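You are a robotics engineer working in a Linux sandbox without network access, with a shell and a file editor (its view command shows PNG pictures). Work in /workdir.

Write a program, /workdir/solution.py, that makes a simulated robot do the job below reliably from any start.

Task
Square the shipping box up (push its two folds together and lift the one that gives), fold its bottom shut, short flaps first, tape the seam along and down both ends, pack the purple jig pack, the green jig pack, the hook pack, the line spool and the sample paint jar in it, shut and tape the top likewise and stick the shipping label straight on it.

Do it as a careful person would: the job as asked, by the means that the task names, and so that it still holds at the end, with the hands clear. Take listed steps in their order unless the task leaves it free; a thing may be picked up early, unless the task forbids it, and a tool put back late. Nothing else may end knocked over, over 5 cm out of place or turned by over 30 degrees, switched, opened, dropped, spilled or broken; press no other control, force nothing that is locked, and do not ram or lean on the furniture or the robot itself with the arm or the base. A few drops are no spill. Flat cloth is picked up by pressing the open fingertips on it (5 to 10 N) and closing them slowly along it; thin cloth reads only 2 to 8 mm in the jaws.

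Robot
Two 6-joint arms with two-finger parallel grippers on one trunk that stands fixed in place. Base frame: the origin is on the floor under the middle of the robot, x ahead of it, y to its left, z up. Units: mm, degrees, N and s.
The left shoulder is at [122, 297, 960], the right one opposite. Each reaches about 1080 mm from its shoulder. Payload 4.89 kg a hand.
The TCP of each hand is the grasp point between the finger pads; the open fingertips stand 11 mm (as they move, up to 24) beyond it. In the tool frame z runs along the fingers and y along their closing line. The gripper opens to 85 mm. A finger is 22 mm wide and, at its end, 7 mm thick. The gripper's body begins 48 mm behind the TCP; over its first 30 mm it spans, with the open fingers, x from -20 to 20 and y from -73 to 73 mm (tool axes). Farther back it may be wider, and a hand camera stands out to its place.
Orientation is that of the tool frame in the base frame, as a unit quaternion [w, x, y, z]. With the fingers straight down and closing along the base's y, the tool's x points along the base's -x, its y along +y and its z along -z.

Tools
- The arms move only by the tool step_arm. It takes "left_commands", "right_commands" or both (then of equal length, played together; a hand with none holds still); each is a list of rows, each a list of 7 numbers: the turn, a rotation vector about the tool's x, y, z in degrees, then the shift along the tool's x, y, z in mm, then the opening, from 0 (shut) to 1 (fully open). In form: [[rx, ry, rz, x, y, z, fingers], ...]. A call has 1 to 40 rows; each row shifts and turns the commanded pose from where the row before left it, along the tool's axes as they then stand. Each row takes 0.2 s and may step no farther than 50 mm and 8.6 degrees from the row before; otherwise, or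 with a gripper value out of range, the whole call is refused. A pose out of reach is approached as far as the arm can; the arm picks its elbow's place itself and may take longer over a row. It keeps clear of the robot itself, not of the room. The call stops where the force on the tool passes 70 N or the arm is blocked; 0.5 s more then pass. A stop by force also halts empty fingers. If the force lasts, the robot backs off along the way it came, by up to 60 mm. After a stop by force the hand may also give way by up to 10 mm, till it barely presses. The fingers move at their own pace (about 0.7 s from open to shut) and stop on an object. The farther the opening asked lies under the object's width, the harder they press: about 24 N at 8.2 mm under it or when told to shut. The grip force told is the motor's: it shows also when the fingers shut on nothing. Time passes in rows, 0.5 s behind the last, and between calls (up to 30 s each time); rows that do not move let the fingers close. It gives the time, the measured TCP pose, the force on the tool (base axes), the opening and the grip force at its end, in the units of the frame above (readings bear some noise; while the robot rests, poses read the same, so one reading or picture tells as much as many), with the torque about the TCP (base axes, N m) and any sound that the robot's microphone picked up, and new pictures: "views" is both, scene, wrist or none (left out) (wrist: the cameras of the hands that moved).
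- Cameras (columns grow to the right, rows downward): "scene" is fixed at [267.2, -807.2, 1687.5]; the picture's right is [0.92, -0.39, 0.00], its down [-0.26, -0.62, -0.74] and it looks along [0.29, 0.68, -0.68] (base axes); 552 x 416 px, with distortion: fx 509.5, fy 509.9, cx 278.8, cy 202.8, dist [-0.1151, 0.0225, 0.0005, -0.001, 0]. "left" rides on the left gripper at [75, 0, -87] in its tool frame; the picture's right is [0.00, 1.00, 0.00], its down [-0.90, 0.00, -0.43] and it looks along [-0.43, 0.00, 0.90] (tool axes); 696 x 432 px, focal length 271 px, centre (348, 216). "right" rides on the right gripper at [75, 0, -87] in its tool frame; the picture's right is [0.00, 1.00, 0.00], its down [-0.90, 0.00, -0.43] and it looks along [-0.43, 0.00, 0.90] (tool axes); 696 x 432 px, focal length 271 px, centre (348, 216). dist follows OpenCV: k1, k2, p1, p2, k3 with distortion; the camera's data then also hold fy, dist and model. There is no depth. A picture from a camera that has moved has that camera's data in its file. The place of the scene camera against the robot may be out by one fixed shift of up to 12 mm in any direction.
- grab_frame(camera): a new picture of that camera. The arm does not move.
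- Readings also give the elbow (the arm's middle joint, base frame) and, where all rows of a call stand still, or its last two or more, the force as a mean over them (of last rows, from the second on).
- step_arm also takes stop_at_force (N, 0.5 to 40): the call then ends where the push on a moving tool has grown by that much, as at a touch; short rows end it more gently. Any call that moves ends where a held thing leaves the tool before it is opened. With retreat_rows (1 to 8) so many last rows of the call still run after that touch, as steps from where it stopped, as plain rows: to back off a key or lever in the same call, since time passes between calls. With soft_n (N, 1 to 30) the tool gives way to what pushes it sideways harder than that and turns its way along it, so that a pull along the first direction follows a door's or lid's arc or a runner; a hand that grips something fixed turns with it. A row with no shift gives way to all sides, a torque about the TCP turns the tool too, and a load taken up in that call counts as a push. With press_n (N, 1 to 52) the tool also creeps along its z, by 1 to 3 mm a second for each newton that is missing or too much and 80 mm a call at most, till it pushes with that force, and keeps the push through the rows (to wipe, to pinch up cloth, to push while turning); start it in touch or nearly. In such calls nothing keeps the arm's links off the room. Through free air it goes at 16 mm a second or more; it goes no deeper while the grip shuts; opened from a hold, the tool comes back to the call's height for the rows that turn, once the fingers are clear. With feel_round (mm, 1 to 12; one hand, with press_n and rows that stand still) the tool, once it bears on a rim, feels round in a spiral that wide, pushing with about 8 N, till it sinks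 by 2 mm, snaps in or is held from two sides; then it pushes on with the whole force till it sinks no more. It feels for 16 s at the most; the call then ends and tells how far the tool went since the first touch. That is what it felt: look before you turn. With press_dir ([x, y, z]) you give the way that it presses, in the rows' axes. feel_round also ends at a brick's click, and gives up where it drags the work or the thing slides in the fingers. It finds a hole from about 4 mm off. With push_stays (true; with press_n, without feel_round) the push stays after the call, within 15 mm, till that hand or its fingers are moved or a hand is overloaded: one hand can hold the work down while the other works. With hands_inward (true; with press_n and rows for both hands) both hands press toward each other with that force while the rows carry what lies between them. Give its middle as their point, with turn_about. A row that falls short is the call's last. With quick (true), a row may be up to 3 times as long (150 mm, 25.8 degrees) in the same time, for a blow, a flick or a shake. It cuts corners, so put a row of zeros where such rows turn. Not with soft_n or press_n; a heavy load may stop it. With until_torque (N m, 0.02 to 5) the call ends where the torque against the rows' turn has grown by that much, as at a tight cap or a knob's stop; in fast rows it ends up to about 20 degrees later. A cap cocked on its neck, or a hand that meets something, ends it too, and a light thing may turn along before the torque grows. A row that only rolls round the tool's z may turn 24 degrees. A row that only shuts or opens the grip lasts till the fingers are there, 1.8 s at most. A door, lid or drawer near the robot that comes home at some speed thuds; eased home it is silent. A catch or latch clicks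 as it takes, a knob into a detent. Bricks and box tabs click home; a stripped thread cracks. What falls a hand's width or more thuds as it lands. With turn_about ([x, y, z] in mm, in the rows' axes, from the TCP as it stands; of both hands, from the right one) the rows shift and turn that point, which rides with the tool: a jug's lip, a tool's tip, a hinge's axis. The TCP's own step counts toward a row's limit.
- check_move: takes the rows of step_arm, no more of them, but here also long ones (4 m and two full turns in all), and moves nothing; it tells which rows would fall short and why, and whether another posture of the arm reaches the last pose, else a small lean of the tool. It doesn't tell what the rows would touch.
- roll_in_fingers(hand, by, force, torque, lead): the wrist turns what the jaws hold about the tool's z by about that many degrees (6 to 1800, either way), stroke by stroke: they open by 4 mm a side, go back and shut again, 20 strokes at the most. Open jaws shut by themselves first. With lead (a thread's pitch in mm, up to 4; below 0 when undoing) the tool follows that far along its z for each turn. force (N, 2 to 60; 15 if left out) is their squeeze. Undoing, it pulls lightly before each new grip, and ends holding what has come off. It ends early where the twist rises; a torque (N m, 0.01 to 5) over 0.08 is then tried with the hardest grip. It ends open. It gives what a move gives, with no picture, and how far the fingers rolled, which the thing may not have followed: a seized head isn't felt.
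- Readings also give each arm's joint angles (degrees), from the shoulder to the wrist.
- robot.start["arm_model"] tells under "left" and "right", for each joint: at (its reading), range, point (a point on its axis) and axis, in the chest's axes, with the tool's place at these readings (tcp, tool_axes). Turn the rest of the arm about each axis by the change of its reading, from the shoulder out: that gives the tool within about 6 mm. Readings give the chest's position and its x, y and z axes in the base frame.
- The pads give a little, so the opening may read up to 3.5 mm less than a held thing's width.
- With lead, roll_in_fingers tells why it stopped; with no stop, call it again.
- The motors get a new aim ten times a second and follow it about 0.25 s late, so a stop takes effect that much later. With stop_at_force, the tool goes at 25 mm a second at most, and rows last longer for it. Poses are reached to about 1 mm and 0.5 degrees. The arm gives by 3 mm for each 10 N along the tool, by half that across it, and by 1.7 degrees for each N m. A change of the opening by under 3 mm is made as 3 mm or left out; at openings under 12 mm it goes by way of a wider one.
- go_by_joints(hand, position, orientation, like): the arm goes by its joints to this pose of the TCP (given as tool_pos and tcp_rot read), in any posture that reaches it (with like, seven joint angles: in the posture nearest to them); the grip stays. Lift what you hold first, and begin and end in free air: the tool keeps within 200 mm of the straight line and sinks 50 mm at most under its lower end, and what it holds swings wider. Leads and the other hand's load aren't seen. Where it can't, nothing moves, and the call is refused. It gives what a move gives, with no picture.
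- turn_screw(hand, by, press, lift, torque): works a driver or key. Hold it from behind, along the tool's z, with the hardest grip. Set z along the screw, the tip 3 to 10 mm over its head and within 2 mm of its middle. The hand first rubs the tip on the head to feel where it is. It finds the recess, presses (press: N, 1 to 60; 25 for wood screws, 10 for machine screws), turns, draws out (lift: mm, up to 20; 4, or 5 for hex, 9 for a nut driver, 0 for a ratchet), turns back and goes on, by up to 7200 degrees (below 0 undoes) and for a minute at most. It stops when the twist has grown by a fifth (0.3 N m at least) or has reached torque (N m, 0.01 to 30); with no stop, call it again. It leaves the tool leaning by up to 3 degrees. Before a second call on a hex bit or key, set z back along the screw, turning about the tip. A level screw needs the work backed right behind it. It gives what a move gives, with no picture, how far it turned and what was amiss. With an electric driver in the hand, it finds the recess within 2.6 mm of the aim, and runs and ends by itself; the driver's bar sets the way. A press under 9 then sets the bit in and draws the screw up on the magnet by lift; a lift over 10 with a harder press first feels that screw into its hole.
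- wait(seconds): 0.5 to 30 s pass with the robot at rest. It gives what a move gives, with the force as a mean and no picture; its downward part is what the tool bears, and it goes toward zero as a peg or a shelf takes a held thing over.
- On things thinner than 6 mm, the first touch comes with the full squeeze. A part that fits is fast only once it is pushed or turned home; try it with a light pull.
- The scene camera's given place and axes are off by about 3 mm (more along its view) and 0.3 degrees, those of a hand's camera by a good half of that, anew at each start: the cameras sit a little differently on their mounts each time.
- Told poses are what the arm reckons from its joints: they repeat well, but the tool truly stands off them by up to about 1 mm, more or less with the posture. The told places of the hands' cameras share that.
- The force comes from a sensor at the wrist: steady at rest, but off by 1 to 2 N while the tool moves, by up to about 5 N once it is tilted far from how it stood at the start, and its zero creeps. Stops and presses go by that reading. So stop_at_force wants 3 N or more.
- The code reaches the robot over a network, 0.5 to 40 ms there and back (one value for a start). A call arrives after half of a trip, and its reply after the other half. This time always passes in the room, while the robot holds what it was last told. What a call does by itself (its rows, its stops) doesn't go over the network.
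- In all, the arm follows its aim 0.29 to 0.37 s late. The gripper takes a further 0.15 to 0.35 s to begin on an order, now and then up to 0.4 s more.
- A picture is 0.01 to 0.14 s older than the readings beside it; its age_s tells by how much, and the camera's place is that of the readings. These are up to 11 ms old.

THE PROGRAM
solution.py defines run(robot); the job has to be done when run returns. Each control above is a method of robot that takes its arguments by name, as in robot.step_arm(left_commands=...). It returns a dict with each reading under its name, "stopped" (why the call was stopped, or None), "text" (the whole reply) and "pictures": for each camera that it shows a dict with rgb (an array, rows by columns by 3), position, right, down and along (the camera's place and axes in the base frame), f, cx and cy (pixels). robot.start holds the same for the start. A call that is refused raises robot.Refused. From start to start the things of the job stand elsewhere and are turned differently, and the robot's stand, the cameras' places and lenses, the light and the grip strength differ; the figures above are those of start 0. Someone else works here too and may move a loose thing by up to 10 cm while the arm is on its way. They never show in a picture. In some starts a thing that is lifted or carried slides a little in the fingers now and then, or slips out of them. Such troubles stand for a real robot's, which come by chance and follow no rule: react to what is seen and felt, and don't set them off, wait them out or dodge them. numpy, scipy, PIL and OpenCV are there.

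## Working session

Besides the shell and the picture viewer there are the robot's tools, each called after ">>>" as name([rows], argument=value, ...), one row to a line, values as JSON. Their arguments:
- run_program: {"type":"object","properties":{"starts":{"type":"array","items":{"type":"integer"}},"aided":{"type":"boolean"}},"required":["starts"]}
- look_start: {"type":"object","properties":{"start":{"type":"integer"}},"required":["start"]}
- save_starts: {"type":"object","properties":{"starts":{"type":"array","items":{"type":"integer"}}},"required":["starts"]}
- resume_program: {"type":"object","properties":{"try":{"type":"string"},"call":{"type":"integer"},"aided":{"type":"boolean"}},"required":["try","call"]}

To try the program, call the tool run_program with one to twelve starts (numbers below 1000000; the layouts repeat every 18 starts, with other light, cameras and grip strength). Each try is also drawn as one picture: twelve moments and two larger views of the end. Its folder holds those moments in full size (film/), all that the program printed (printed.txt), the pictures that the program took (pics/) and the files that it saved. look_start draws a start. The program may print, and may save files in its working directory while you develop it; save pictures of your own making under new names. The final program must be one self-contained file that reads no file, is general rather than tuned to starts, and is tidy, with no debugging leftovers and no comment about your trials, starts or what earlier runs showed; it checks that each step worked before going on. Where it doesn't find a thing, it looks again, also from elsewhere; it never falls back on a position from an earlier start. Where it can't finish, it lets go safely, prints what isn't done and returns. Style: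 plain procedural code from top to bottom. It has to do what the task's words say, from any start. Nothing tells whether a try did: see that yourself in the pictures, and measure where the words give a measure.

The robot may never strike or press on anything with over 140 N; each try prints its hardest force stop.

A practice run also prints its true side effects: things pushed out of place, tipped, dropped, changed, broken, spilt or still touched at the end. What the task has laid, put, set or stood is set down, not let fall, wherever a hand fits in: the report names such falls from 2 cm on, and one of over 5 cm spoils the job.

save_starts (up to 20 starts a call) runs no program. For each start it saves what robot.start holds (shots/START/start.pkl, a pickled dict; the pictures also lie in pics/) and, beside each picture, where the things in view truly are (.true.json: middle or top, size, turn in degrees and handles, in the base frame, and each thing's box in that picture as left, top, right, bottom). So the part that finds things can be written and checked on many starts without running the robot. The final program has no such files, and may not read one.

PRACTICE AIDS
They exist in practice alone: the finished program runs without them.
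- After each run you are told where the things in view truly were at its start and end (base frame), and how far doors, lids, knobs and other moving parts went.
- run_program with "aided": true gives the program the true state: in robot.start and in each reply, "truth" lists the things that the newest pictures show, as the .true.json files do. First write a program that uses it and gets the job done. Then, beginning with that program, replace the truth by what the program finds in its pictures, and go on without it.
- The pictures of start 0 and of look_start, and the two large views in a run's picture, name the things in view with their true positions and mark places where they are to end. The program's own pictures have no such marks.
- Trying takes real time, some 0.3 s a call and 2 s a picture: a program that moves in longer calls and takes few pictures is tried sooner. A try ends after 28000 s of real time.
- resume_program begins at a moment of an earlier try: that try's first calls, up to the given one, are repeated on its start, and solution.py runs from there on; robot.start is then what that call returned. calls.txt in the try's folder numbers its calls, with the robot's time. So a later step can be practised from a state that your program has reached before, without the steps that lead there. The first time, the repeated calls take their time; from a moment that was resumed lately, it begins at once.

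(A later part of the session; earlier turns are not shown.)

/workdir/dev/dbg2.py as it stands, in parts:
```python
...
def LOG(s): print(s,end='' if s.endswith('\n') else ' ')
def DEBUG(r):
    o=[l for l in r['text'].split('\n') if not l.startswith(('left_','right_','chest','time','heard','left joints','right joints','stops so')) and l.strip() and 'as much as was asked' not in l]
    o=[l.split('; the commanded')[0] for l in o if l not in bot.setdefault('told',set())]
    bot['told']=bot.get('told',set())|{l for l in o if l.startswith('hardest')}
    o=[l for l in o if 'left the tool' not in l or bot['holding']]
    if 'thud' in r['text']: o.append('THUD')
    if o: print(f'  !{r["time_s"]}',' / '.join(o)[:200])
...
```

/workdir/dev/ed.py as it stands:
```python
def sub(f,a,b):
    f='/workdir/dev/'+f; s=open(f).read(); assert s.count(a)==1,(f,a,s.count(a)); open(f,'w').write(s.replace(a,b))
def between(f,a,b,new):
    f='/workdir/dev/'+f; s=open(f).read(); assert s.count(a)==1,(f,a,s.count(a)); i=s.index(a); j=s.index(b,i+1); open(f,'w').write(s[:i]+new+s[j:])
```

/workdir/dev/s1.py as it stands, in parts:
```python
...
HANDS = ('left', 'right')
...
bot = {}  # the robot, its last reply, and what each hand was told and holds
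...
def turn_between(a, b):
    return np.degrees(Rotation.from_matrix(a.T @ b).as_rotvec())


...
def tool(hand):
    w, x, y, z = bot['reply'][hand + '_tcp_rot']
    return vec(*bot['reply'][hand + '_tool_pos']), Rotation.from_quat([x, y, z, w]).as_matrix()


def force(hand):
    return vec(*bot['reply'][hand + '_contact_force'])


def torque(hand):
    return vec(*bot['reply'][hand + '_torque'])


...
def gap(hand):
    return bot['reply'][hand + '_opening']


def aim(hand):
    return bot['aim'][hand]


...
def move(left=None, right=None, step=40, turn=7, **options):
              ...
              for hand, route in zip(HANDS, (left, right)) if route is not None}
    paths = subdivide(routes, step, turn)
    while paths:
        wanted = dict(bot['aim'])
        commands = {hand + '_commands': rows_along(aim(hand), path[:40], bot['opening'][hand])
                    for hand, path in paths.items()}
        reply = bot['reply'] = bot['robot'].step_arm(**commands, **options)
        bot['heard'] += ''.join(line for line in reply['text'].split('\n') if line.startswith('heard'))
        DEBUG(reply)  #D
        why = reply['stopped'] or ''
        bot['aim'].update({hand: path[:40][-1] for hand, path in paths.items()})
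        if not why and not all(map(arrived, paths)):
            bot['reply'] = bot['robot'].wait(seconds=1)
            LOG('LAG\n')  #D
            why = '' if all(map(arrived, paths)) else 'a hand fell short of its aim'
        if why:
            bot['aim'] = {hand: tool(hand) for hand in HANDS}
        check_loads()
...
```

```bash
cd /workdir; python - <<'E'
exec(open('dev/ed.py').read())
sub('dbg2.py','def DEBUG(r):\n','''def TRACE(r):
    import sys
    f=sys._getframe(2)
    while f.f_code.co_name in('move','go','travel','nudge','grip','park','both','<lambda>','find','press','fingers','pinch'): f=f.f_back
    o=f'{r["time_s"]:.1f} {f.f_code.co_name}:{f.f_lineno}'
    for h in HANDS:
        a=bot['sent'].get(h,aim(h)); t=tool(h)
        o+=f' | {t[0].round().astype(int).tolist()} d{(t[0]-a[0]).round(1).tolist()} a{np.linalg.norm(turn_between(a[1],t[1])):.1f} F{force(h).round().astype(int).tolist()} T{np.linalg.norm(torque(h)):.1f} o{gap(h):.1f} g{r[h+"_grip_force"]:.0f}'.replace(', ',',')
    o+=' '+' / '.join(l for l in r['text'].split('\\n') if l.strip() and not l.startswith(('left_','right_','chest','time','left joints','right joints','stops so','hardest')))[:260]
    with open('trace.txt','a') as f: f.write(o+'\\n')
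def DEBUG(r):
    TRACE(r)
''')
sub('s1.py',"        DEBUG(reply)  #D\n","        bot['sent'] = {hand: path[:40][-1] for hand, path in paths.items()}; DEBUG(reply)  #D\n")
E
ls runs/069_start560/film; sed -n 88,125p runs/069_start560/calls.txt | tr '\n' '|'; ls runs/069_start560/pics | grep png | tr '\n' ' '
```

```text
00_0s.png
01_25s.png
02_52s.png
03_89s.png
04_122s.png
05_156s.png
06_208s.png
07_265s.png
08_329s.png
09_411s.png
10_513s.png
11_646s.png
88 213.2 s step_arm|89 214.5 s step_arm|90 215.4 s step_arm|91 216.9 s step_arm|92 218.5 s step_arm|93 219.4 s step_arm|94 224.3 s step_arm|95 225.8 s step_arm|96 226.7 s step_arm|97 227.6 s step_arm|98 228.5 s step_arm|99 237.2 s step_arm|100 239.7 s step_arm|101 244.8 s step_arm|102 246.1 s step_arm|103 247.2 s step_arm|104 248.3 s step_arm|105 249.4 s step_arm|106 250.5 s step_arm|107 251.6 s step_arm|108 255.8 s step_arm|109 261.4 s step_arm|110 261.4 s grab_frame|111 263.3 s step_arm|112 265.0 s step_arm|113 267.3 s step_arm|114 268.6 s step_arm|115 268.7 s grab_frame|116 270.8 s step_arm|117 272.2 s step_arm|118 279.4 s step_arm|119 279.4 s grab_frame|120 287.7 s step_arm|121 287.7 s grab_frame|122 289.5 s step_arm|123 292.0 s step_arm|124 294.0 s step_arm|125 294.0 s grab_frame|000_left.png 000_right.png 000_scene.png 003_left.png 006_left.png 059_left.png 068_left.png 089_right.png 092_right.png 096_right.png 098_right.png 099_left.png 102_right.png 137_right.png 143_right.png 148_right.png 150_right.png 154_right.png 157_right.png 158_left.png 160_right.png 189_right.png 195_right.png 199_right.png 202_right.png 206_right.png 208_right.png 209_left.png 211_right.png 236_right.png 242_right.png 246_right.png 248_right.png 252_right.png 255_right.png 256_left.png 258_right.png 286_right.png 291_right.png 
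```

View /workdir/runs/069_start560/film.png

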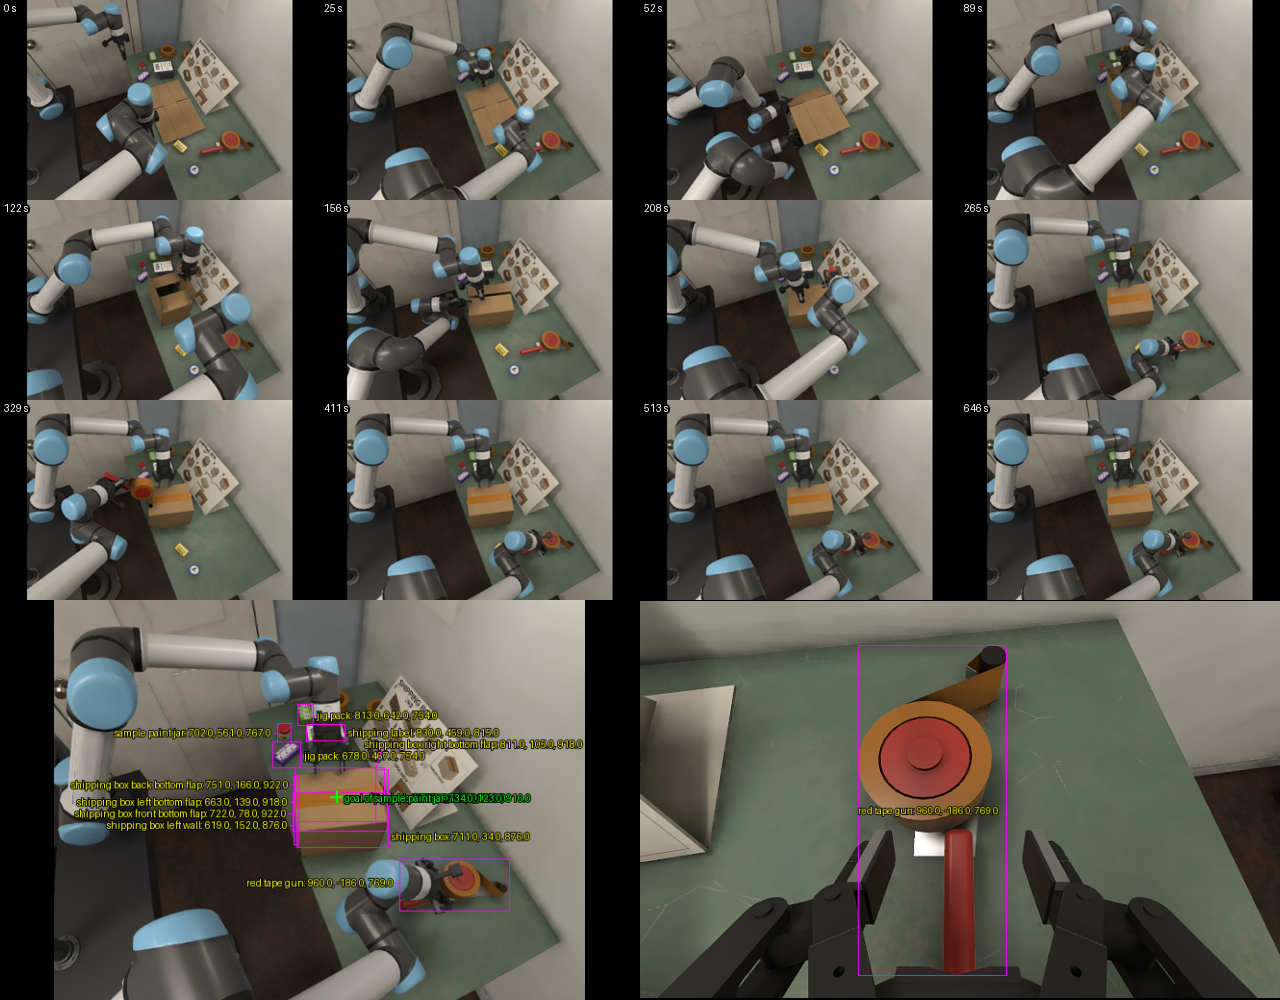

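```bash
cd /workdir && ls dev && wc -l dev/s*.py && cat dev/mk4.sh && cat dev/s1.py
```

```text
aik.py
bak
cases.pkl
cases.py
dbg.py
dbg2.py
e1.py
e10.py
e11.py
e12.py
e13.py
e14.py
e15.py
e16.py
e17.py
e18.py
e19.py
e2.py
e20.py
e21.py
e22.py
e23.py
e24.py
e25.py
e26.py
e27.py
e28.py
e29.py
e3.py
e30.py
e31.py
e32.py
e33.py
e35.py
e36.py
e4.py
e40.py
e41.py
e5.py
e6.py
e7.py
e8.py
e9.py
ed.py
fake.py
gun.py
kin.py
layouts.pkl
lib0.py
lib1.py
main0.py
mk.sh
mk2.sh
mk3.sh
mk4.sh
mont.py
off.py
p0.py
p_close.py
p_flip.py
p_label.py
p_pack.py
p_see.py
p_square.py
p_tape.py
pre.py
pre.sh
r4.py
rep.sh
s1.py
s2.py
s3.py
s4.py
s5.py
sim.py
sim2.py
sq.py
tp.py
truths.py
vreg.py
vt.py
vz.py
x1.py
  322 dev/s1.py
  144 dev/s2.py
  245 dev/s3.py
  222 dev/s4.py
  319 dev/s5.py
   35 dev/sim.py
  101 dev/sim2.py
   19 dev/sq.py
 1407 total
#!/bin/bash
# dev build: mk4.sh [extra files]; final build: mk4.sh final
cd /workdir
if [ "$1" = final ]; then cat dev/s[1-5].py | grep -v '#D$' > solution.py; else cat dev/s[1-5].py dev/dbg2.py "$@" > solution.py; fi
python -m py_compile solution.py && wc -l solution.py
"""Square up a flat shipping box, tape its bottom, pack it, tape its top and label it."""
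import cv2
import numpy as np
from scipy.spatial.transform import Rotation

X, Y, Z = np.eye(3)
HANDS = ('left', 'right')
TABLE = 740
HALF_LENGTH, HALF_WIDTH = 122, 92  # from the box's middle to the middle of its walls
SHUT_HEIGHT, HALF_SHUT_HEIGHT, TUBE_HEIGHT = 95, 184, 272  # with no, one and both sets of flaps standing
SHUT_TIP, HALF_OPEN_TIP, OPEN_TIP = 24, 21, 11  # how far the fingertips stand beyond the TCP

bot = {}  # the robot, its last reply, and what each hand was told and holds
known = {}  # where things were last seen


class Trouble(Exception):
    """A step did not work."""


# ---------------------------------------------------------------- geometry
# A pose is a pair: position, and a matrix whose columns are the frame's axes.

def vec(*values):
    return np.array(values, float)


def unit(v):
    return v / np.linalg.norm(v)


def sin(degrees):
    return np.sin(np.radians(degrees))


def cos(degrees):
    return np.cos(np.radians(degrees))


def rot(axis, degrees):
    return Rotation.from_rotvec(np.radians(degrees) * unit(axis)).as_matrix()


def frame(z, x):
    z = unit(z)
    x = unit(x - z * (x @ z))
    return np.column_stack([x, np.cross(z, x), z])


def turn_between(a, b):
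    return np.degrees(Rotation.from_matrix(a.T @ b).as_rotvec())


def close_to(a, b, millimetres, degrees):
    return np.linalg.norm(a[0] - b[0]) < millimetres and np.linalg.norm(turn_between(a[1], b[1])) < degrees


def blend(a, b, share):
    turn = Rotation.from_rotvec(share * np.radians(turn_between(a[1], b[1])))
    return a[0] + share * (b[0] - a[0]), a[1] @ turn.as_matrix()


def within(base, pose):
    """A pose given in the frame `base`, in the robot's frame."""
    return base[0] + base[1] @ pose[0], base[1] @ pose[1]


def relative(base, pose):
    """A pose given in the robot's frame, in the frame `base`."""
    return base[1].T @ (pose[0] - base[0]), base[1].T @ pose[1]


def shifted(pose, by):
    return pose[0] + by, pose[1]


def turned(pose, degrees):
    return pose[0], rot(Z, degrees) @ pose[1]


def at_height(pose, z):
    return vec(*pose[0][:2], z), pose[1]


def on_table(x, y, yaw=0):
    return vec(x, y, TABLE), rot(Z, yaw)


def touching(point, axes, spot):
    """The tool pose that puts `spot` (tool frame) on `point`."""
    return point - axes @ vec(*spot), axes


def steps(first, last, count):
    return np.linspace(first, last, count + 1)[1:]


DOWN = frame(-Z, -X)
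PARK = {'left': (vec(600, 500, 1080), DOWN), 'right': (vec(600, -220, 1080), DOWN)}
WORKPLACE = on_table(747, 127, -10)  # both arms reach all of the box here


# ---------------------------------------------------------------- moving the arms

def tool(hand):
    w, x, y, z = bot['reply'][hand + '_tcp_rot']
    return vec(*bot['reply'][hand + '_tool_pos']), Rotation.from_quat([x, y, z, w]).as_matrix()


def force(hand):
    return vec(*bot['reply'][hand + '_contact_force'])


def torque(hand):
    return vec(*bot['reply'][hand + '_torque'])


def squeeze(thing):
    """The force with which the two hands press together, along the y of a thing's frame."""
    return (force('left') - force('right')) @ thing[1][:, 1] / 2


def gap(hand):
    return bot['reply'][hand + '_opening']


def aim(hand):
    return bot['aim'][hand]


def connect(robot):
    bot.update(robot=robot, reply=robot.start, heard='', holding={})
    bot['aim'] = {hand: tool(hand) for hand in HANDS}
    bot['opening'] = {hand: min(1.0, gap(hand) / 85) for hand in HANDS}
    if RESUMED(): return  #D
    bot['gains'] = {hand: white_balance(robot.start['pictures'][hand]) for hand in HANDS}


def heard(sound):
    """How often a sound was heard since the last such question."""
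    count, bot['heard'] = bot['heard'].count(sound), ''
    return count


def rows_along(start, poses, opening):
    rows = []
    for pose in poses:
        rows.append([*turn_between(start[1], pose[1]).tolist(),
                     *(start[1].T @ (pose[0] - start[0])).tolist(), float(opening)])
        start = pose
    return rows


def subdivide(routes, step, turn):
    """Cut the hands' routes into rows, so that they reach their waypoints together."""
    legs = max(len(route) for route in routes.values())
    paths = {hand: [aim(hand)] for hand in routes}
    for leg in range(legs):
        ends = {hand: (paths[hand][-1], route[min(leg, len(route) - 1)]) for hand, route in routes.items()}
        count = max(max(np.linalg.norm(b[0] - a[0]) / step, np.linalg.norm(turn_between(a[1], b[1])) / turn)
                    for a, b in ends.values())
        for hand, (a, b) in ends.items():
            paths[hand] += [blend(a, b, share) for share in steps(0, 1, max(1, int(np.ceil(count))))]
    return {hand: path[1:] for hand, path in paths.items()}


def arrived(hand):
    return np.linalg.norm(tool(hand)[0] - aim(hand)[0]) < 6 + 0.7 * np.linalg.norm(force(hand))


def check_loads():
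    for hand, (what, least) in list(bot['holding'].items()):
        if gap(hand) < least:
            del bot['holding'][hand]
            raise Trouble(f'the {what} slipped out of the {hand} hand')


def move(left=None, right=None, step=40, turn=7, **options):
    """Move one hand or both through a pose or a list of poses. True if a touch ended it."""
    routes = {hand: route if isinstance(route, list) else [route]
              for hand, route in zip(HANDS, (left, right)) if route is not None}
    paths = subdivide(routes, step, turn)
    while paths:
        wanted = dict(bot['aim'])
        commands = {hand + '_commands': rows_along(aim(hand), path[:40], bot['opening'][hand])
                    for hand, path in paths.items()}
        reply = bot['reply'] = bot['robot'].step_arm(**commands, **options)
        bot['heard'] += ''.join(line for line in reply['text'].split('\n') if line.startswith('heard'))
        bot['sent'] = {hand: path[:40][-1] for hand, path in paths.items()}; DEBUG(reply)  #D
        why = reply['stopped'] or ''
        bot['aim'].update({hand: path[:40][-1] for hand, path in paths.items()})
        if not why and not all(map(arrived, paths)):
            bot['reply'] = bot['robot'].wait(seconds=1)
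            LOG('LAG\n')  #D
            why = '' if all(map(arrived, paths)) else 'a hand fell short of its aim'
        if why:
            bot['aim'] = {hand: tool(hand) for hand in HANDS}
        check_loads()
        if not why:
            paths = {hand: path[40:] for hand, path in paths.items() if path[40:]}
        elif 'as much as was asked' in why:
            return True
        elif 'left the tool' in why:  # also told when fingers come off what they leaned on, so their gap decides
            row = int(why.split('row ')[1].split()[0])
            rest = {hand: paths[hand][row - 1:] if hand in paths else [wanted[hand]] for hand in HANDS}
            paths = subdivide(rest, step, turn)
        else:
            raise Trouble(why.split('): ', 1)[-1].split(';')[0])
    return False


def go(hand, route, **options):
    return move(**{hand: route}, **options)


def nudge(hand, by, **options):
    return go(hand, shifted(aim(hand), by), **options)


def wrist(hand, point, z):
    """For a tool at `point` along `z`: the axis of the last joint but one, and the arm's reserve of reach."""
    side = 1 if hand == 'right' else -1
    middle = point - 242 * z - vec(60, -420 * side, 960)
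    heading = np.degrees(np.arctan2(middle[1], middle[0]) - np.arcsin(side * 134 / np.hypot(*middle[:2])))
    axis = unit(np.cross(z, vec(-sin(heading), cos(heading), 0)))
    return axis, 828 - np.linalg.norm(middle - 100 * axis)


def wrist_roll(hand, pose):
    """The angle of the arm's last joint at a pose; the joint ends at 175 degrees either way."""
    x, y, z = pose[1].T
    axis, _ = wrist(hand, pose[0], z)
    return np.degrees(np.arctan2(y @ axis, -x @ axis))


def travel(step=40, **routes):
    """Move through free air, rolling each wrist the way round that its joint allows."""
    dense = {}
    for hand, route in routes.items():
        route = [aim(hand)] + (route if isinstance(route, list) else [route])
        dense[hand] = []
        for a, b in zip(route, route[1:]):
            rolls = wrist_roll(hand, a), wrist_roll(hand, b)
            count = max(np.linalg.norm(b[0] - a[0]) / step, abs(rolls[1] - rolls[0]) / 6,
                        np.linalg.norm(turn_between(a[1], b[1])) / 6)
            for share in steps(0, 1, max(1, int(np.ceil(count)))):
                point, z = a[0] + share * (b[0] - a[0]), unit((1 - share) * a[1][:, 2] + share * b[1][:, 2])
                axis, roll = wrist(hand, point, z)[0], rolls[0] + share * (rolls[1] - rolls[0])
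                dense[hand].append((point, frame(z, -cos(roll) * axis - sin(roll) * np.cross(z, axis))))
    move(**dense, step=45, turn=8.5)


def raised(hand, z):
    """The hand's pose, straight up at the height `z` if it is lower."""
    return at_height(aim(hand), max(z, aim(hand)[0][2]))


def park(*hands):
    travel(**{hand: [raised(hand, 980), PARK[hand]] for hand in hands})


def press(hand, way, newtons, free, stiffness):
    """Push along `way` till the force has grown from `free` by `newtons`. Gives how far the hand was moved."""
    total, shift = 0, 0
    for _ in range(8):
        missing = newtons + (force(hand) - free) @ way
        LOG(f'{newtons - missing:.1f}@{total:.1f}')  #D
        if -0.3 * newtons < missing < 0.15 * newtons:
            return total
        if total > 21:
            break
        if missing * shift < 0:
            stiffness *= 1.7
        shift = np.clip(missing / stiffness, -6, 6)
        nudge(hand, shift * way, step=4)
        total += shift
    if newtons + (force(hand) - free) @ way > 0.4 * newtons:
        raise Trouble(f'the {hand} hand found nothing to press on')
    return total


def fingers(**openings):
    """Set the openings that the next move takes along."""
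    for hand, opening in openings.items():
        bot['opening'][hand] = min(1, opening)
        bot['holding'].pop(hand, None)


def grip(**openings):
    """Open or shut the fingers where the hands stand."""
    fingers(**openings)
    move(**{hand: aim(hand) for hand in openings})


def pinch(hand, what, width=4, opening=0):
    """Close the fingers to an opening in mm, and check by their gap that they hold the thing."""
    grip(**{hand: opening / 85})
    least = opening + 0.35 * (width - opening)
    if not least < gap(hand) < width + 6:
        raise Trouble(f'the {hand} hand missed the {what}')
    bot['holding'][hand] = what, least


def back_off(*hands):
    """Let go, and draw the hands back along their fingers, or else up and toward the robot."""
    grip(**{hand: (gap(hand) + 15) / 85 for hand in hands})
    for hand in hands:
        try:
            nudge(hand, -np.clip(1080 - aim(hand)[0][2], 0, 70) * aim(hand)[1][:, 2], step=20)
        except Trouble:
            nudge(hand, vec(-40, 0, 40), step=20)


def persist(step, hands, tries=3):
    """Do a step; where it fails, draw these hands back and do it again."""
    for _ in range(tries - 1):
        try:
            return step()
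        except Trouble as trouble:
            print(f'Trying again, as {trouble}.')
            back_off(*hands)
    return step()
```

```bash
cd /workdir && cat dev/s3.py
```

```text
# ---------------------------------------------------------------- squaring the box
# `fold` is the frame on the table at the middle of the left fold: x away from the robot, y to the left.

FLAT_BOX = [(block(272, 418, 0, (0, 0, 11)), ('card',))]
LYING = on_table(765, 282)  # the left fold of the opened tube
STANDING = on_table(760, 172, -90)  # the middle of the tube that was stood up


def left_tip(fold, y, z=0.5, lean=0):
    return within(fold, touching(vec(10, y, z + 12 * max(0, sin(lean))), rot(X, -lean) @ DOWN, (0, -7, SHUT_TIP)))


def right_tip(fold, y, z=1.5, lean=0):
    return within(fold, touching(vec(27, y, z), rot(X, lean) @ DOWN, (0, 7, SHUT_TIP)))


def under_wall(fold, angle, radius=155, lower=0, lean=55):
    """The right fingertips under the right wall, which stands at `angle`."""
    return right_tip(fold, -240 - radius * cos(angle) - 2 * sin(angle), 3 + radius * sin(angle) - lower, lean)


def short_flap(hand, angle, back=0):
    """The grip from the front on a short bottom flap of the lying tube, whose short walls stand at `angle`."""
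    up = vec(0, -cos(angle), sin(angle))
    foot, tilt = (6, 30) if hand == 'left' else (6 - 2 * HALF_LENGTH, 0)
    z = cos(tilt) * X - sin(tilt) * up
    return within(LYING, (vec(-107, foot - 2, 3) + 90 * up - back * z, frame(z, -up)))


def spot_flat_box(view):
    score, flat = match(view, FLAT_BOX, on_table(800, 180), 160, 25, 12)
    SEEN('flat', score, flat, view, FLAT_BOX)  #D
    return flat if score > 0.3 else None


def fingertips_at_folds():
    """Set a fingertip on the table at each fold of the flat box. Gives the frame of the left fold."""
    def both(out, z, **options):  # the left hand leans inward, to keep off what stands beside the box
        return move(left=left_tip(fold, out, z, -24), right=right_tip(fold, -422 - out, 1.2 * z), **options)

    flat = find('left', 'flat box', spot_flat_box)
    fold = shifted(flat, flat[1] @ (210 * Y))
    fingers(left=0, right=0)
    travel(left=left_tip(fold, -8, 130, -24), right=right_tip(fold, -414, 95))
    if not close_to(flat, match(look('left'), FLAT_BOX, flat, 120, 25, 12)[1], 20, 6):
        raise Trouble('the flat box has been moved')
    both(-8, 16, step=15)
    both(12, 16, step=6)  # going outward just over the card moves aside a pack that lies close to a fold
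    if both(10, 3, step=5, stop_at_force=8):
        raise Trouble('a fingertip came down on something')
    both(10, 1)
    fold = shifted(fold, fold[1] @ (np.clip(LYING[0][1] + 40 - fold[0][1], -32, 0) * Y))
    both(1, 1, step=4)  # this slides the box aside, which makes room for the left hand to stand upright
    tb('slid')  #D
    move(left=left_tip(fold, 7), right=right_tip(fold, -424), turn=4)
    tb('seated')  #D
    return fold


def take_short_flap(hand):
    fingers(**{hand: 0.45})
    before = short_flap(hand, 40, 70)
    travel(**{hand: [shifted(before, 70 * Z), before]})
    go(hand, short_flap(hand, 40), step=15)
    pinch(hand, 'short flap')


def open_tube():
    """Squeeze the two folds, lift the right one, and end with the right hand on the right flap."""
    fold = fingertips_at_folds()
    move(left=left_tip(fold, -13), right=right_tip(fold, -410), step=2)
    tb('squeezed')  #D
    if squeeze(fold) < 15:
        raise Trouble('the folds were not firmly between the hands')
    go('right', right_tip(fold, -410, 19.5), step=3)
    move(left=left_tip(fold, 0), right=right_tip(fold, -418, 35), step=3)
    tb('lifted')  #D
    shares = steps(0, 1, 16)
    move(left=[left_tip(blend(fold, LYING, s), 0, lean=8 * s) for s in shares],
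         right=[under_wall(blend(fold, LYING, s), 14 + 36 * s, 180 - 20 * s, 12 - 12 * s, 48 * s) for s in shares])
    for angles in (steps(50, 83, 11), steps(83, 40, 9)):
        move(left=[left_tip(LYING, 0, lean=0.85 * a - 34.5) for a in angles], right=[under_wall(LYING, a) for a in angles])
        tb('open')  #D
    go('left', [left_tip(LYING, 15, 30), left_tip(LYING, 20, 170)])
    take_short_flap('left')
    go('right', [under_wall(LYING, 36, 250), shifted(under_wall(LYING, 36, 250), vec(-210, -30, 20))])
    take_short_flap('right')
    tb('gripped', 'left')  #D
    grip(left=0.4)
    go('left', [short_flap('left', 40, 60), short_flap('left', 90, 70)])


def stand_tube_up():
    """Bend the tube past square by its right flap, take the left one too, and stand it bottom up."""
    go('right', [short_flap('right', a) for a in steps(40, 133, 19)])
    bot['robot'].wait(seconds=15)
    go('right', [short_flap('right', a) for a in steps(133, 90, 9)])
    fingers(left=0.45)
    go('left', short_flap('left', 90), step=15)
    pinch('left', 'short flap')
    tb('both')  #D
    middle = shifted(LYING, vec(0, -118, 93))
    held = {hand: relative(middle, aim(hand)) for hand in HANDS}
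    poses = [at_height(blend(middle, (STANDING[0], rot(Y, 90)), s),
                       TABLE + 136 * sin(90 * s) + 93 * cos(90 * s) + min(12, 60 * s)) for s in steps(0, 1, 18)]
    move(**{hand: [within(pose, held[hand]) for pose in poses] for hand in HANDS})
    move(**{hand: shifted(aim(hand), -12 * Z) for hand in HANDS}, step=4)
    tb('down')  #D
    grip(left=0.4, right=0.4)
    move(**{hand: shifted(aim(hand), vec(-35, 0, 75)) for hand in HANDS}, step=20)
    known['box'] = STANDING
    tb('stands', 'left')  #D


def square_box():
    park('right')
    persist(open_tube, HANDS)
    stand_tube_up()


# ---------------------------------------------------------------- shutting four flaps
# `top` is the frame in the middle of the face to be shut: x along the seam, y across it.

def on_flap(outward, angle, radius, along=0, clear=2):
    """A point over the outer face of the flap on the side `outward`, folded by `angle`."""
    hinge = outward * HALF_LENGTH - 6 * Z if outward[0] else outward * HALF_WIDTH - 2 * Z
    up, out = cos(angle) * Z - sin(angle) * outward, cos(angle) * outward + sin(angle) * Z
    return hinge + radius * up + clear * out + along * (Y if outward[0] else X)


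def on_far_flap(top, angle, clear=2):
    axes = rot(Y, -15 * max(0, 1 - angle / 60)) @ rot(Z, 90) @ DOWN
    return within(top, touching(on_flap(X, angle, 74, 30, clear), axes, (0, -42.5 - 3 * sin(angle), OPEN_TIP)))


def crease_short_flaps(top):
    """Fold the short flaps of the empty box well past flat. They stay nearly shut, and keep it square."""
    def fingertip(outward, angle, radius=62, clear=2):
        axes = rot(np.cross(Z, outward), 20 * max(0, 1 - angle / 130)) @ rot(Z, 90) @ DOWN
        return within(top, touching(on_flap(outward, angle, radius, 0, clear), axes, (0, 7 * outward[0], SHUT_TIP)))

    def both(angles, **where):
        move(left=[fingertip(-X, a, **where) for a in angles], right=[fingertip(X, a, **where) for a in angles], step=25)

    fingers(left=0, right=0)
    both([0], radius=125, clear=22)
    both([0], clear=17)
    tb('folding')  #D
    both([0, *steps(0, 130, 18)])
    bot['robot'].wait(seconds=8)
    both(steps(130, 60, 8))
    move(left=shifted(aim('left'), vec(0, 60, 100)), right=shifted(aim('right'), vec(0, -250, 100)))
    tb('creased', 'left')  #D


def bring_to_workplace(height):
    """Draw the open box over the table by a long flap, unless it is in place. Gives the frame where its flaps fold."""
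    flap = vec(0, HALF_WIDTH, height - 16), DOWN
    for _ in range(3):
        find_box(height)
        if close_to(known['box'], WORKPLACE, 12, 4):
            return shifted(known['box'], (height - 88) * Z)
        fingers(left=0.5)
        travel(left=within(known['box'], shifted(flap, 65 * Z)))
        go('left', within(known['box'], flap), step=20)
        pinch('left', 'long flap')
        tb('taken')  #D
        go('left', [within(blend(known['box'], WORKPLACE, s), shifted(flap, Z)) for s in steps(0, 1, 15)])
        grip(left=0.3)
        known['box'] = WORKPLACE
    raise Trouble('the box does not stay at the workplace')


def hold_short_flaps(top):
    """Press both creased short flaps flat, with a finger of the left hand on each."""
    fingers(left=1)
    travel(left=[shifted(on_far_flap(top, 93), 130 * Z), shifted(on_far_flap(top, 93), 35 * Z)])
    go('left', on_far_flap(top, 93), step=10)
    tb('held', 'left')  #D


def fold_short_flaps(top):
    """Fold both short flaps at once; the left hand's open fingers end up holding both."""
    def near(angle, clear=2):
        point = on_flap(-X, angle, 62 - 10 * sin(angle) ** 4, -25, clear + 11 * abs(sin(angle - 45)))
        return within(top, touching(point, rot(Y, -45) @ DOWN, (0, 0, SHUT_TIP)))

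    fingers(left=1, right=0)
    travel(left=shifted(on_far_flap(top, 0, 18), 55 * Z), right=shifted(near(0, 60), top[1] @ vec(0, -200, 60)))
    move(left=on_far_flap(top, 0, 18), right=[near(0, 40), near(0, 18)])
    tb('pre')  #D
    angles = [0, *steps(0, 92, 18)]
    move(left=[on_far_flap(top, min(a, 25 + a / 2)) for a in angles], right=[near(a) for a in angles], step=10)
    tb('mid', 'left')  #D
    go('left', [on_far_flap(top, a) for a in steps(71, 93, 5)])
    tb('short', 'left')  #D
    go('right', [shifted(aim('right'), top[1] @ vec(-125, across, 40)) for across in (-30, -170)])


def fold_long_flaps(top):
    """Fold both long flaps; the left hand ends up holding them flat, a finger on each."""
    def right_flap(angle, along=-118):
        return within(top, (on_flap(-Y, angle, 74, along, 0), rot(X, -angle) @ frame(vec(1, 0, -0.08), -Z)))

    def left_flap(angle, clear=2):
        spot = 11 * sin(angle), 22.5 + 3 * sin(angle), HALF_OPEN_TIP
        return within(top, touching(on_flap(Y, angle, 66, -50, clear), rot(Y, -10) @ DOWN, spot))

    fingers(right=0.6)
    over = shifted(right_flap(0), 60 * Z)
    travel(right=[shifted(over, top[1] @ vec(15, -120, 0)), over])
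    go('right', right_flap(0), step=15)
    pinch('right', 'long flap')
    tb('gripA')  #D
    go('right', [right_flap(a) for a in steps(0, 75, 15)])
    tb('A', 'left')  #D
    nudge('left', 115 * Z)
    free = force('left')
    fingers(left=0.53)
    go('left', [shifted(left_flap(0, 20), 50 * Z), left_flap(0, 20)])
    go('left', [left_flap(a) for a in (0, *steps(0, 73, 15))], step=10)
    tb('B', 'left')  #D
    grip(right=0.1)
    go('right', right_flap(75, -160), step=15)
    go('left', [left_flap(a) for a in steps(73, 90, 4)] + [left_flap(90, -3)])
    press('left', -Z, 20, free, 2.7)
    tb('flat', 'left')  #D
    if tool('left')[0][2] > left_flap(90, 8)[0][2]:
        raise Trouble('the long flaps do not lie flat')
    nudge('right', top[1] @ vec(0, -200, 70))


def shut_bottom():
    crease_short_flaps(shifted(STANDING, HALF_SHUT_HEIGHT * Z))
    top = persist(lambda: bring_to_workplace(TUBE_HEIGHT), ['left'])
    hold_short_flaps(top)
    fold_long_flaps(top)


def shut_top():
    top = persist(lambda: bring_to_workplace(HALF_SHUT_HEIGHT), ['left'])
    fold_short_flaps(top)
    fold_long_flaps(top)
```

```bash
cd /workdir && cat dev/s4.py
```

```text
# ---------------------------------------------------------------- taping
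# The frame of the lying gun is on the table under the roll's axle: x toward the nose, z up.

GUN = [(block(120, 22, 30, (-132, -25, 14)), ('red',)), (drum(74, 0, (0, 0, 54)), ('red',)),
       (drum(108, 48, (0, 0, 5)), ('red', 'tape'))]
GUN_GRIP = vec(-94, -25, 26), frame(vec(1, 0, -1), X)
ROLLER = vec(103.5, -60.5, 29)


def spot_gun(view):
    matches = [match(view, GUN, on_table(*point[:2]), 48, 180, 8) for point in blobs(view, 'red', TABLE + 54)]
    score, gun = max(matches, key=lambda found: found[0], default=(0, None))
    SEEN('red tape gun', score, gun, view, GUN)  #D
    return gun if score > 0.36 else None


def gun_grip(gun):
    """The grip on the lying gun's handle, turned a little where the wrist would be at its end."""
    grips = [turned(within(gun, GUN_GRIP), skew) for skew in (0, -3, 3, -6, 6, -9, -12)]
    return next((pose for pose in grips if abs(wrist_roll('right', pose)) < 172), grips[0])


def hub_mask():
    """Where the red hub of the gripped gun shows, in the upper part of the hand's picture."""
    red = look('right')['red']
    return red[:len(red) * 2 // 5]


def gun_has_slid():
    kept = (hub_mask() & known['hub']).sum()
    LOG(f'seat {kept / known["hub"].sum():.2f}\n')  #D
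    return kept < 0.8 * known['hub'].sum()


def take_gun():
    gun = find('right', 'tape gun', spot_gun)
    fingers(right=0.6)
    for _ in range(4):
        over = shifted(gun_grip(gun), 100 * Z)
        travel(right=[at_height(over, 990), over] if not close_to(aim('right'), over, 130, 30) else over)
        before, gun = gun, spot_gun(look('right'))
        if gun is None:
            break
        if close_to(before, gun, 12, 4):
            pose = gun_grip(gun)
            travel(right=shifted(pose, 45 * Z))
            if go('right', pose, step=5, stop_at_force=10):
                raise Trouble('a finger came down on the tape gun')
            pinch('right', 'tape gun', 23)
            known.setdefault('gun', gun)
            known['hub'] = hub_mask()
            nudge('right', 60 * Z, step=15)
            if gun_has_slid():
                go('right', pose, step=4)
                raise Trouble('the tape gun slid in the fingers')
            return
    raise Trouble('the tape gun was lost from sight')


def put_gun_back():
    """Lay the gun where it lay, picking it up again if it has slipped."""
    if 'right' not in bot['holding']:
        if close_to(find('right', 'tape gun', spot_gun), known['gun'], 25, 15):
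            return
        take_gun()
    pose = gun_grip(known['gun'])
    travel(right=[shifted(pose, vec(-60, -30, 230)), shifted(pose, 40 * Z)], step=30)
    gun_has_slid()  #D
    go('right', shifted(pose, 12 * Z), step=6)
    go('right', shifted(pose, -2 * Z), step=3)
    grip(right=0.6)
    nudge('right', 100 * Z)
    gun = spot_gun(look('right'))
    if gun is None or not close_to(gun, known['gun'], 35, 20):
        raise Trouble('the tape gun does not lie in its place')


def roll_tape(top):
    """Roll one strip up the far end, along the seam and down the near end, and cut it."""
    def roller(x, z, pitch, y=0):
        axes = rot(X, 90) @ rot(Z, -pitch)
        return within(top, within((vec(x, y, z) - axes @ ROLLER, axes), GUN_GRIP))

    def lay(stretch, way, stiffness, rips, depth=0):
        """Roll along a stretch, again and harder till the tape is heard to run. Gives how deep the roller was set."""
        count = 0
        for newtons in (8, 10, 12):
            go('right', shifted(stretch[0], depth * way), step=5)
            depth += press('right', way, newtons, free, stiffness)
            go('right', [shifted(pose, depth * way) for pose in stretch[1:]], step=6)
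            count += heard('rip')
            LOG(f'rips {count} {(top[1].T @ (force("right") - free)).round()}\n')  #D
            if count >= rips:
                return depth
            go('right', [shifted(pose, -12 * way) for pose in stretch[::-1]], step=10)
        raise Trouble('the tape did not take')

    end, tail, along = 124, 62, top[1][:, 0]
    beside = roller(110, 60, 60, -220)
    unwound = [at_height(aim('right'), 1000)] if wrist_roll('right', aim('right')) > 0 else []
    travel(right=[*unwound, beside, roller(end + 24, 40, 70), roller(end + 24, -tail, 78)], step=25)
    if gun_has_slid():
        raise Trouble('the tape gun slid in the fingers')
    free = force('right')
    heard('rip')
    far = end + 5 - lay([roller(end + 5, -tail, 78), roller(end + 5, -12, 78)], -along, 0.7, 2)
    go('right', [roller(far + 5, 0, 78), roller(far + 3, 12, 78), roller(far - 8, 8, 78)], step=5)
    depth = lay([roller(far - 22, 6, 78), roller(70, 6, 78)], -Z, 2.0, 1)
    brace_box(top)
    lay([roller(70, 6, 78), roller(0, 5, 62), roller(3 - end, 3, 48)], -Z, 2.0, 5, depth)
    go('right', [roller(-end - 9, 2, 42), roller(-end - 18, -9, 32)], step=4)
    near = -end - 6 + lay([roller(-end - 6, -12, 30), roller(-end - 6, 4 - tail, 30)], along, 1.0, 2)
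    go('right', [roller(near - 2, 4 - tail, 45), roller(near - 8, 4 - tail, 58)], turn=3)
    LOG(f'cut {bot["heard"]}\n')  #D
    go('right', roller(-end - 45, 4 - tail, 55), step=10)
    go('right', [roller(-end - 45, 40, 50), roller(-60, 80, 45, -220)], step=25)
    tb('taped', 'left')  #D
    if not heard('snap'):
        raise Trouble('the tape was not cut')


def brace_box(top):
    """Move the left hand off the seam, to press on the box's left edge."""
    brace = within(top, touching(vec(-20, 84, 0), rot(X, -30) @ rot(Z, -90) @ DOWN, (11, 0, HALF_OPEN_TIP)))
    if close_to(aim('left'), brace, 20, 10):
        return
    nudge('left', 45 * Z)
    travel(left=[shifted(aim('left'), top[1] @ (110 * Y)), shifted(brace, 35 * Z), shifted(brace, 8 * Z)])
    free = force('left')
    go('left', shifted(brace, -7 * Z), step=4)
    press('left', -Z, 20, free, 2.4)
    tb('brace')  #D


def lay_strip(height):
    take_gun()
    spot_box(look('left'), height, 27, 0.28)  # from so close, only a part of it shows
    try:
        roll_tape(shifted(known['box'], height * Z))
    except Trouble:
        if 'right' in bot['holding']:
            go('right', [shifted(aim('right'), vec(0, aside, 115)) for aside in (0, -200)], step=25)
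            persist(put_gun_back, ['right'])
        raise


def tape_shows(height):
    """Whether a strip stands out from the card on the seam and on both ends, seen from before and behind the box."""
    top, _ = find_box(height)
    lines = [np.linspace(*ends, 20) for ends in (((-110, 0, 0), (110, 0, 0)), ((-124, 0, -10), (-124, 0, -42)),
                                                 ((124, 0, -10), (124, 0, -42)))]
    shown = np.zeros((3, 20), bool)
    for faces, pose in (((0, 1), (vec(-130, 0, 70), DOWN)), ((0, 2), (vec(150, 0, 60), rot(Y, -25) @ rot(Z, -150) @ DOWN))):
        travel(left=within(top, pose))
        view = look('left')
        for face in faces:
            spots = lines[face] + np.outer((-8, -42, 42), Y)[:, None]
            strip, *beside = sample(view, 'saturation', top[0] + spots @ top[1].T)
            shown[face] |= np.abs(strip - beside).min(axis=0) > 0.035
        KEEP('tape', view, top, lines)  #D
    LOG(f'tape shares {shown.mean(axis=1).tolist()}\n')  #D
    return shown.mean(axis=1).min() > 0.35


def tape_seam(height):
    """Tape the flaps that the left hand holds shut, and put the gun back."""
    known.pop('gun', None)
    for attempt in range(2):
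        if attempt:
            print('Trying again, as the tape does not show on the seam and on both ends.')
            brace_box(shifted(known['box'], height * Z))
        persist(lambda: lay_strip(height), ['right'], 4)
        nudge('left', 60 * Z)
        persist(put_gun_back, ['right'], 4)
        park('right')
        if tape_shows(height):
            return
    raise Trouble('the tape does not show on the seam and on both ends')


# ---------------------------------------------------------------- turning the box over

def quarter_turn(box, goal, below, ahead):
    """Tip the box away from the robot between both hands; `below` and `ahead` are its reaches from its walls' middle."""
    def hands(angle, off, lift=0):
        point, axes = blend(box, goal, angle / 90)
        middle = point + (below * cos(angle) + ahead * sin(angle) + lift) * Z, axes @ rot(Y, angle + 15)
        return {hand: within(middle, touching(side * (HALF_WIDTH + 2 + off) * Y,
                                              frame(vec(cos(35), -side * sin(35), 0), side * Y), (-11, 0, 18)))
                for hand, side in zip(HANDS, (1, -1))}

    def both(poses, **options):
        move(**{hand: [pose[hand] for pose in poses] for hand in HANDS}, **options)

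    fingers(left=0.7, right=0.7)
    travel(**hands(0, 30, 50))
    both([hands(0, 12)])
    free = squeeze(box)
    both([hands(0, -5)], step=3)
    tb('squeeze')  #D
    if squeeze(box) - free < 4:
        raise Trouble('the box was not between the hands')
    both([hands(a, -5, 10 * min(1, a / 10)) for a in steps(0, 90, 18)])
    both([hands(90, -5, -1)], step=3)
    held = squeeze(goal)
    both([hands(90, 8)], step=3)
    LOG(f'squeeze held {held - squeeze(goal):.1f}\n')  #D
    if held - squeeze(goal) < 3:
        raise Trouble('the box slipped from between the hands')
    both([hands(90, 30, 10)])


def turn_over():
    travel(left=shifted(aim('left'), 170 * Y))
    quarter_turn(known['box'], WORKPLACE, 137, 124)
    quarter_turn(WORKPLACE, WORKPLACE, 124, 47)
    tb('over', 'left')  #D
    known['box'] = WORKPLACE
    move(**{hand: shifted(aim(hand), 190 * Z) for hand in HANDS})
    park('right')
```

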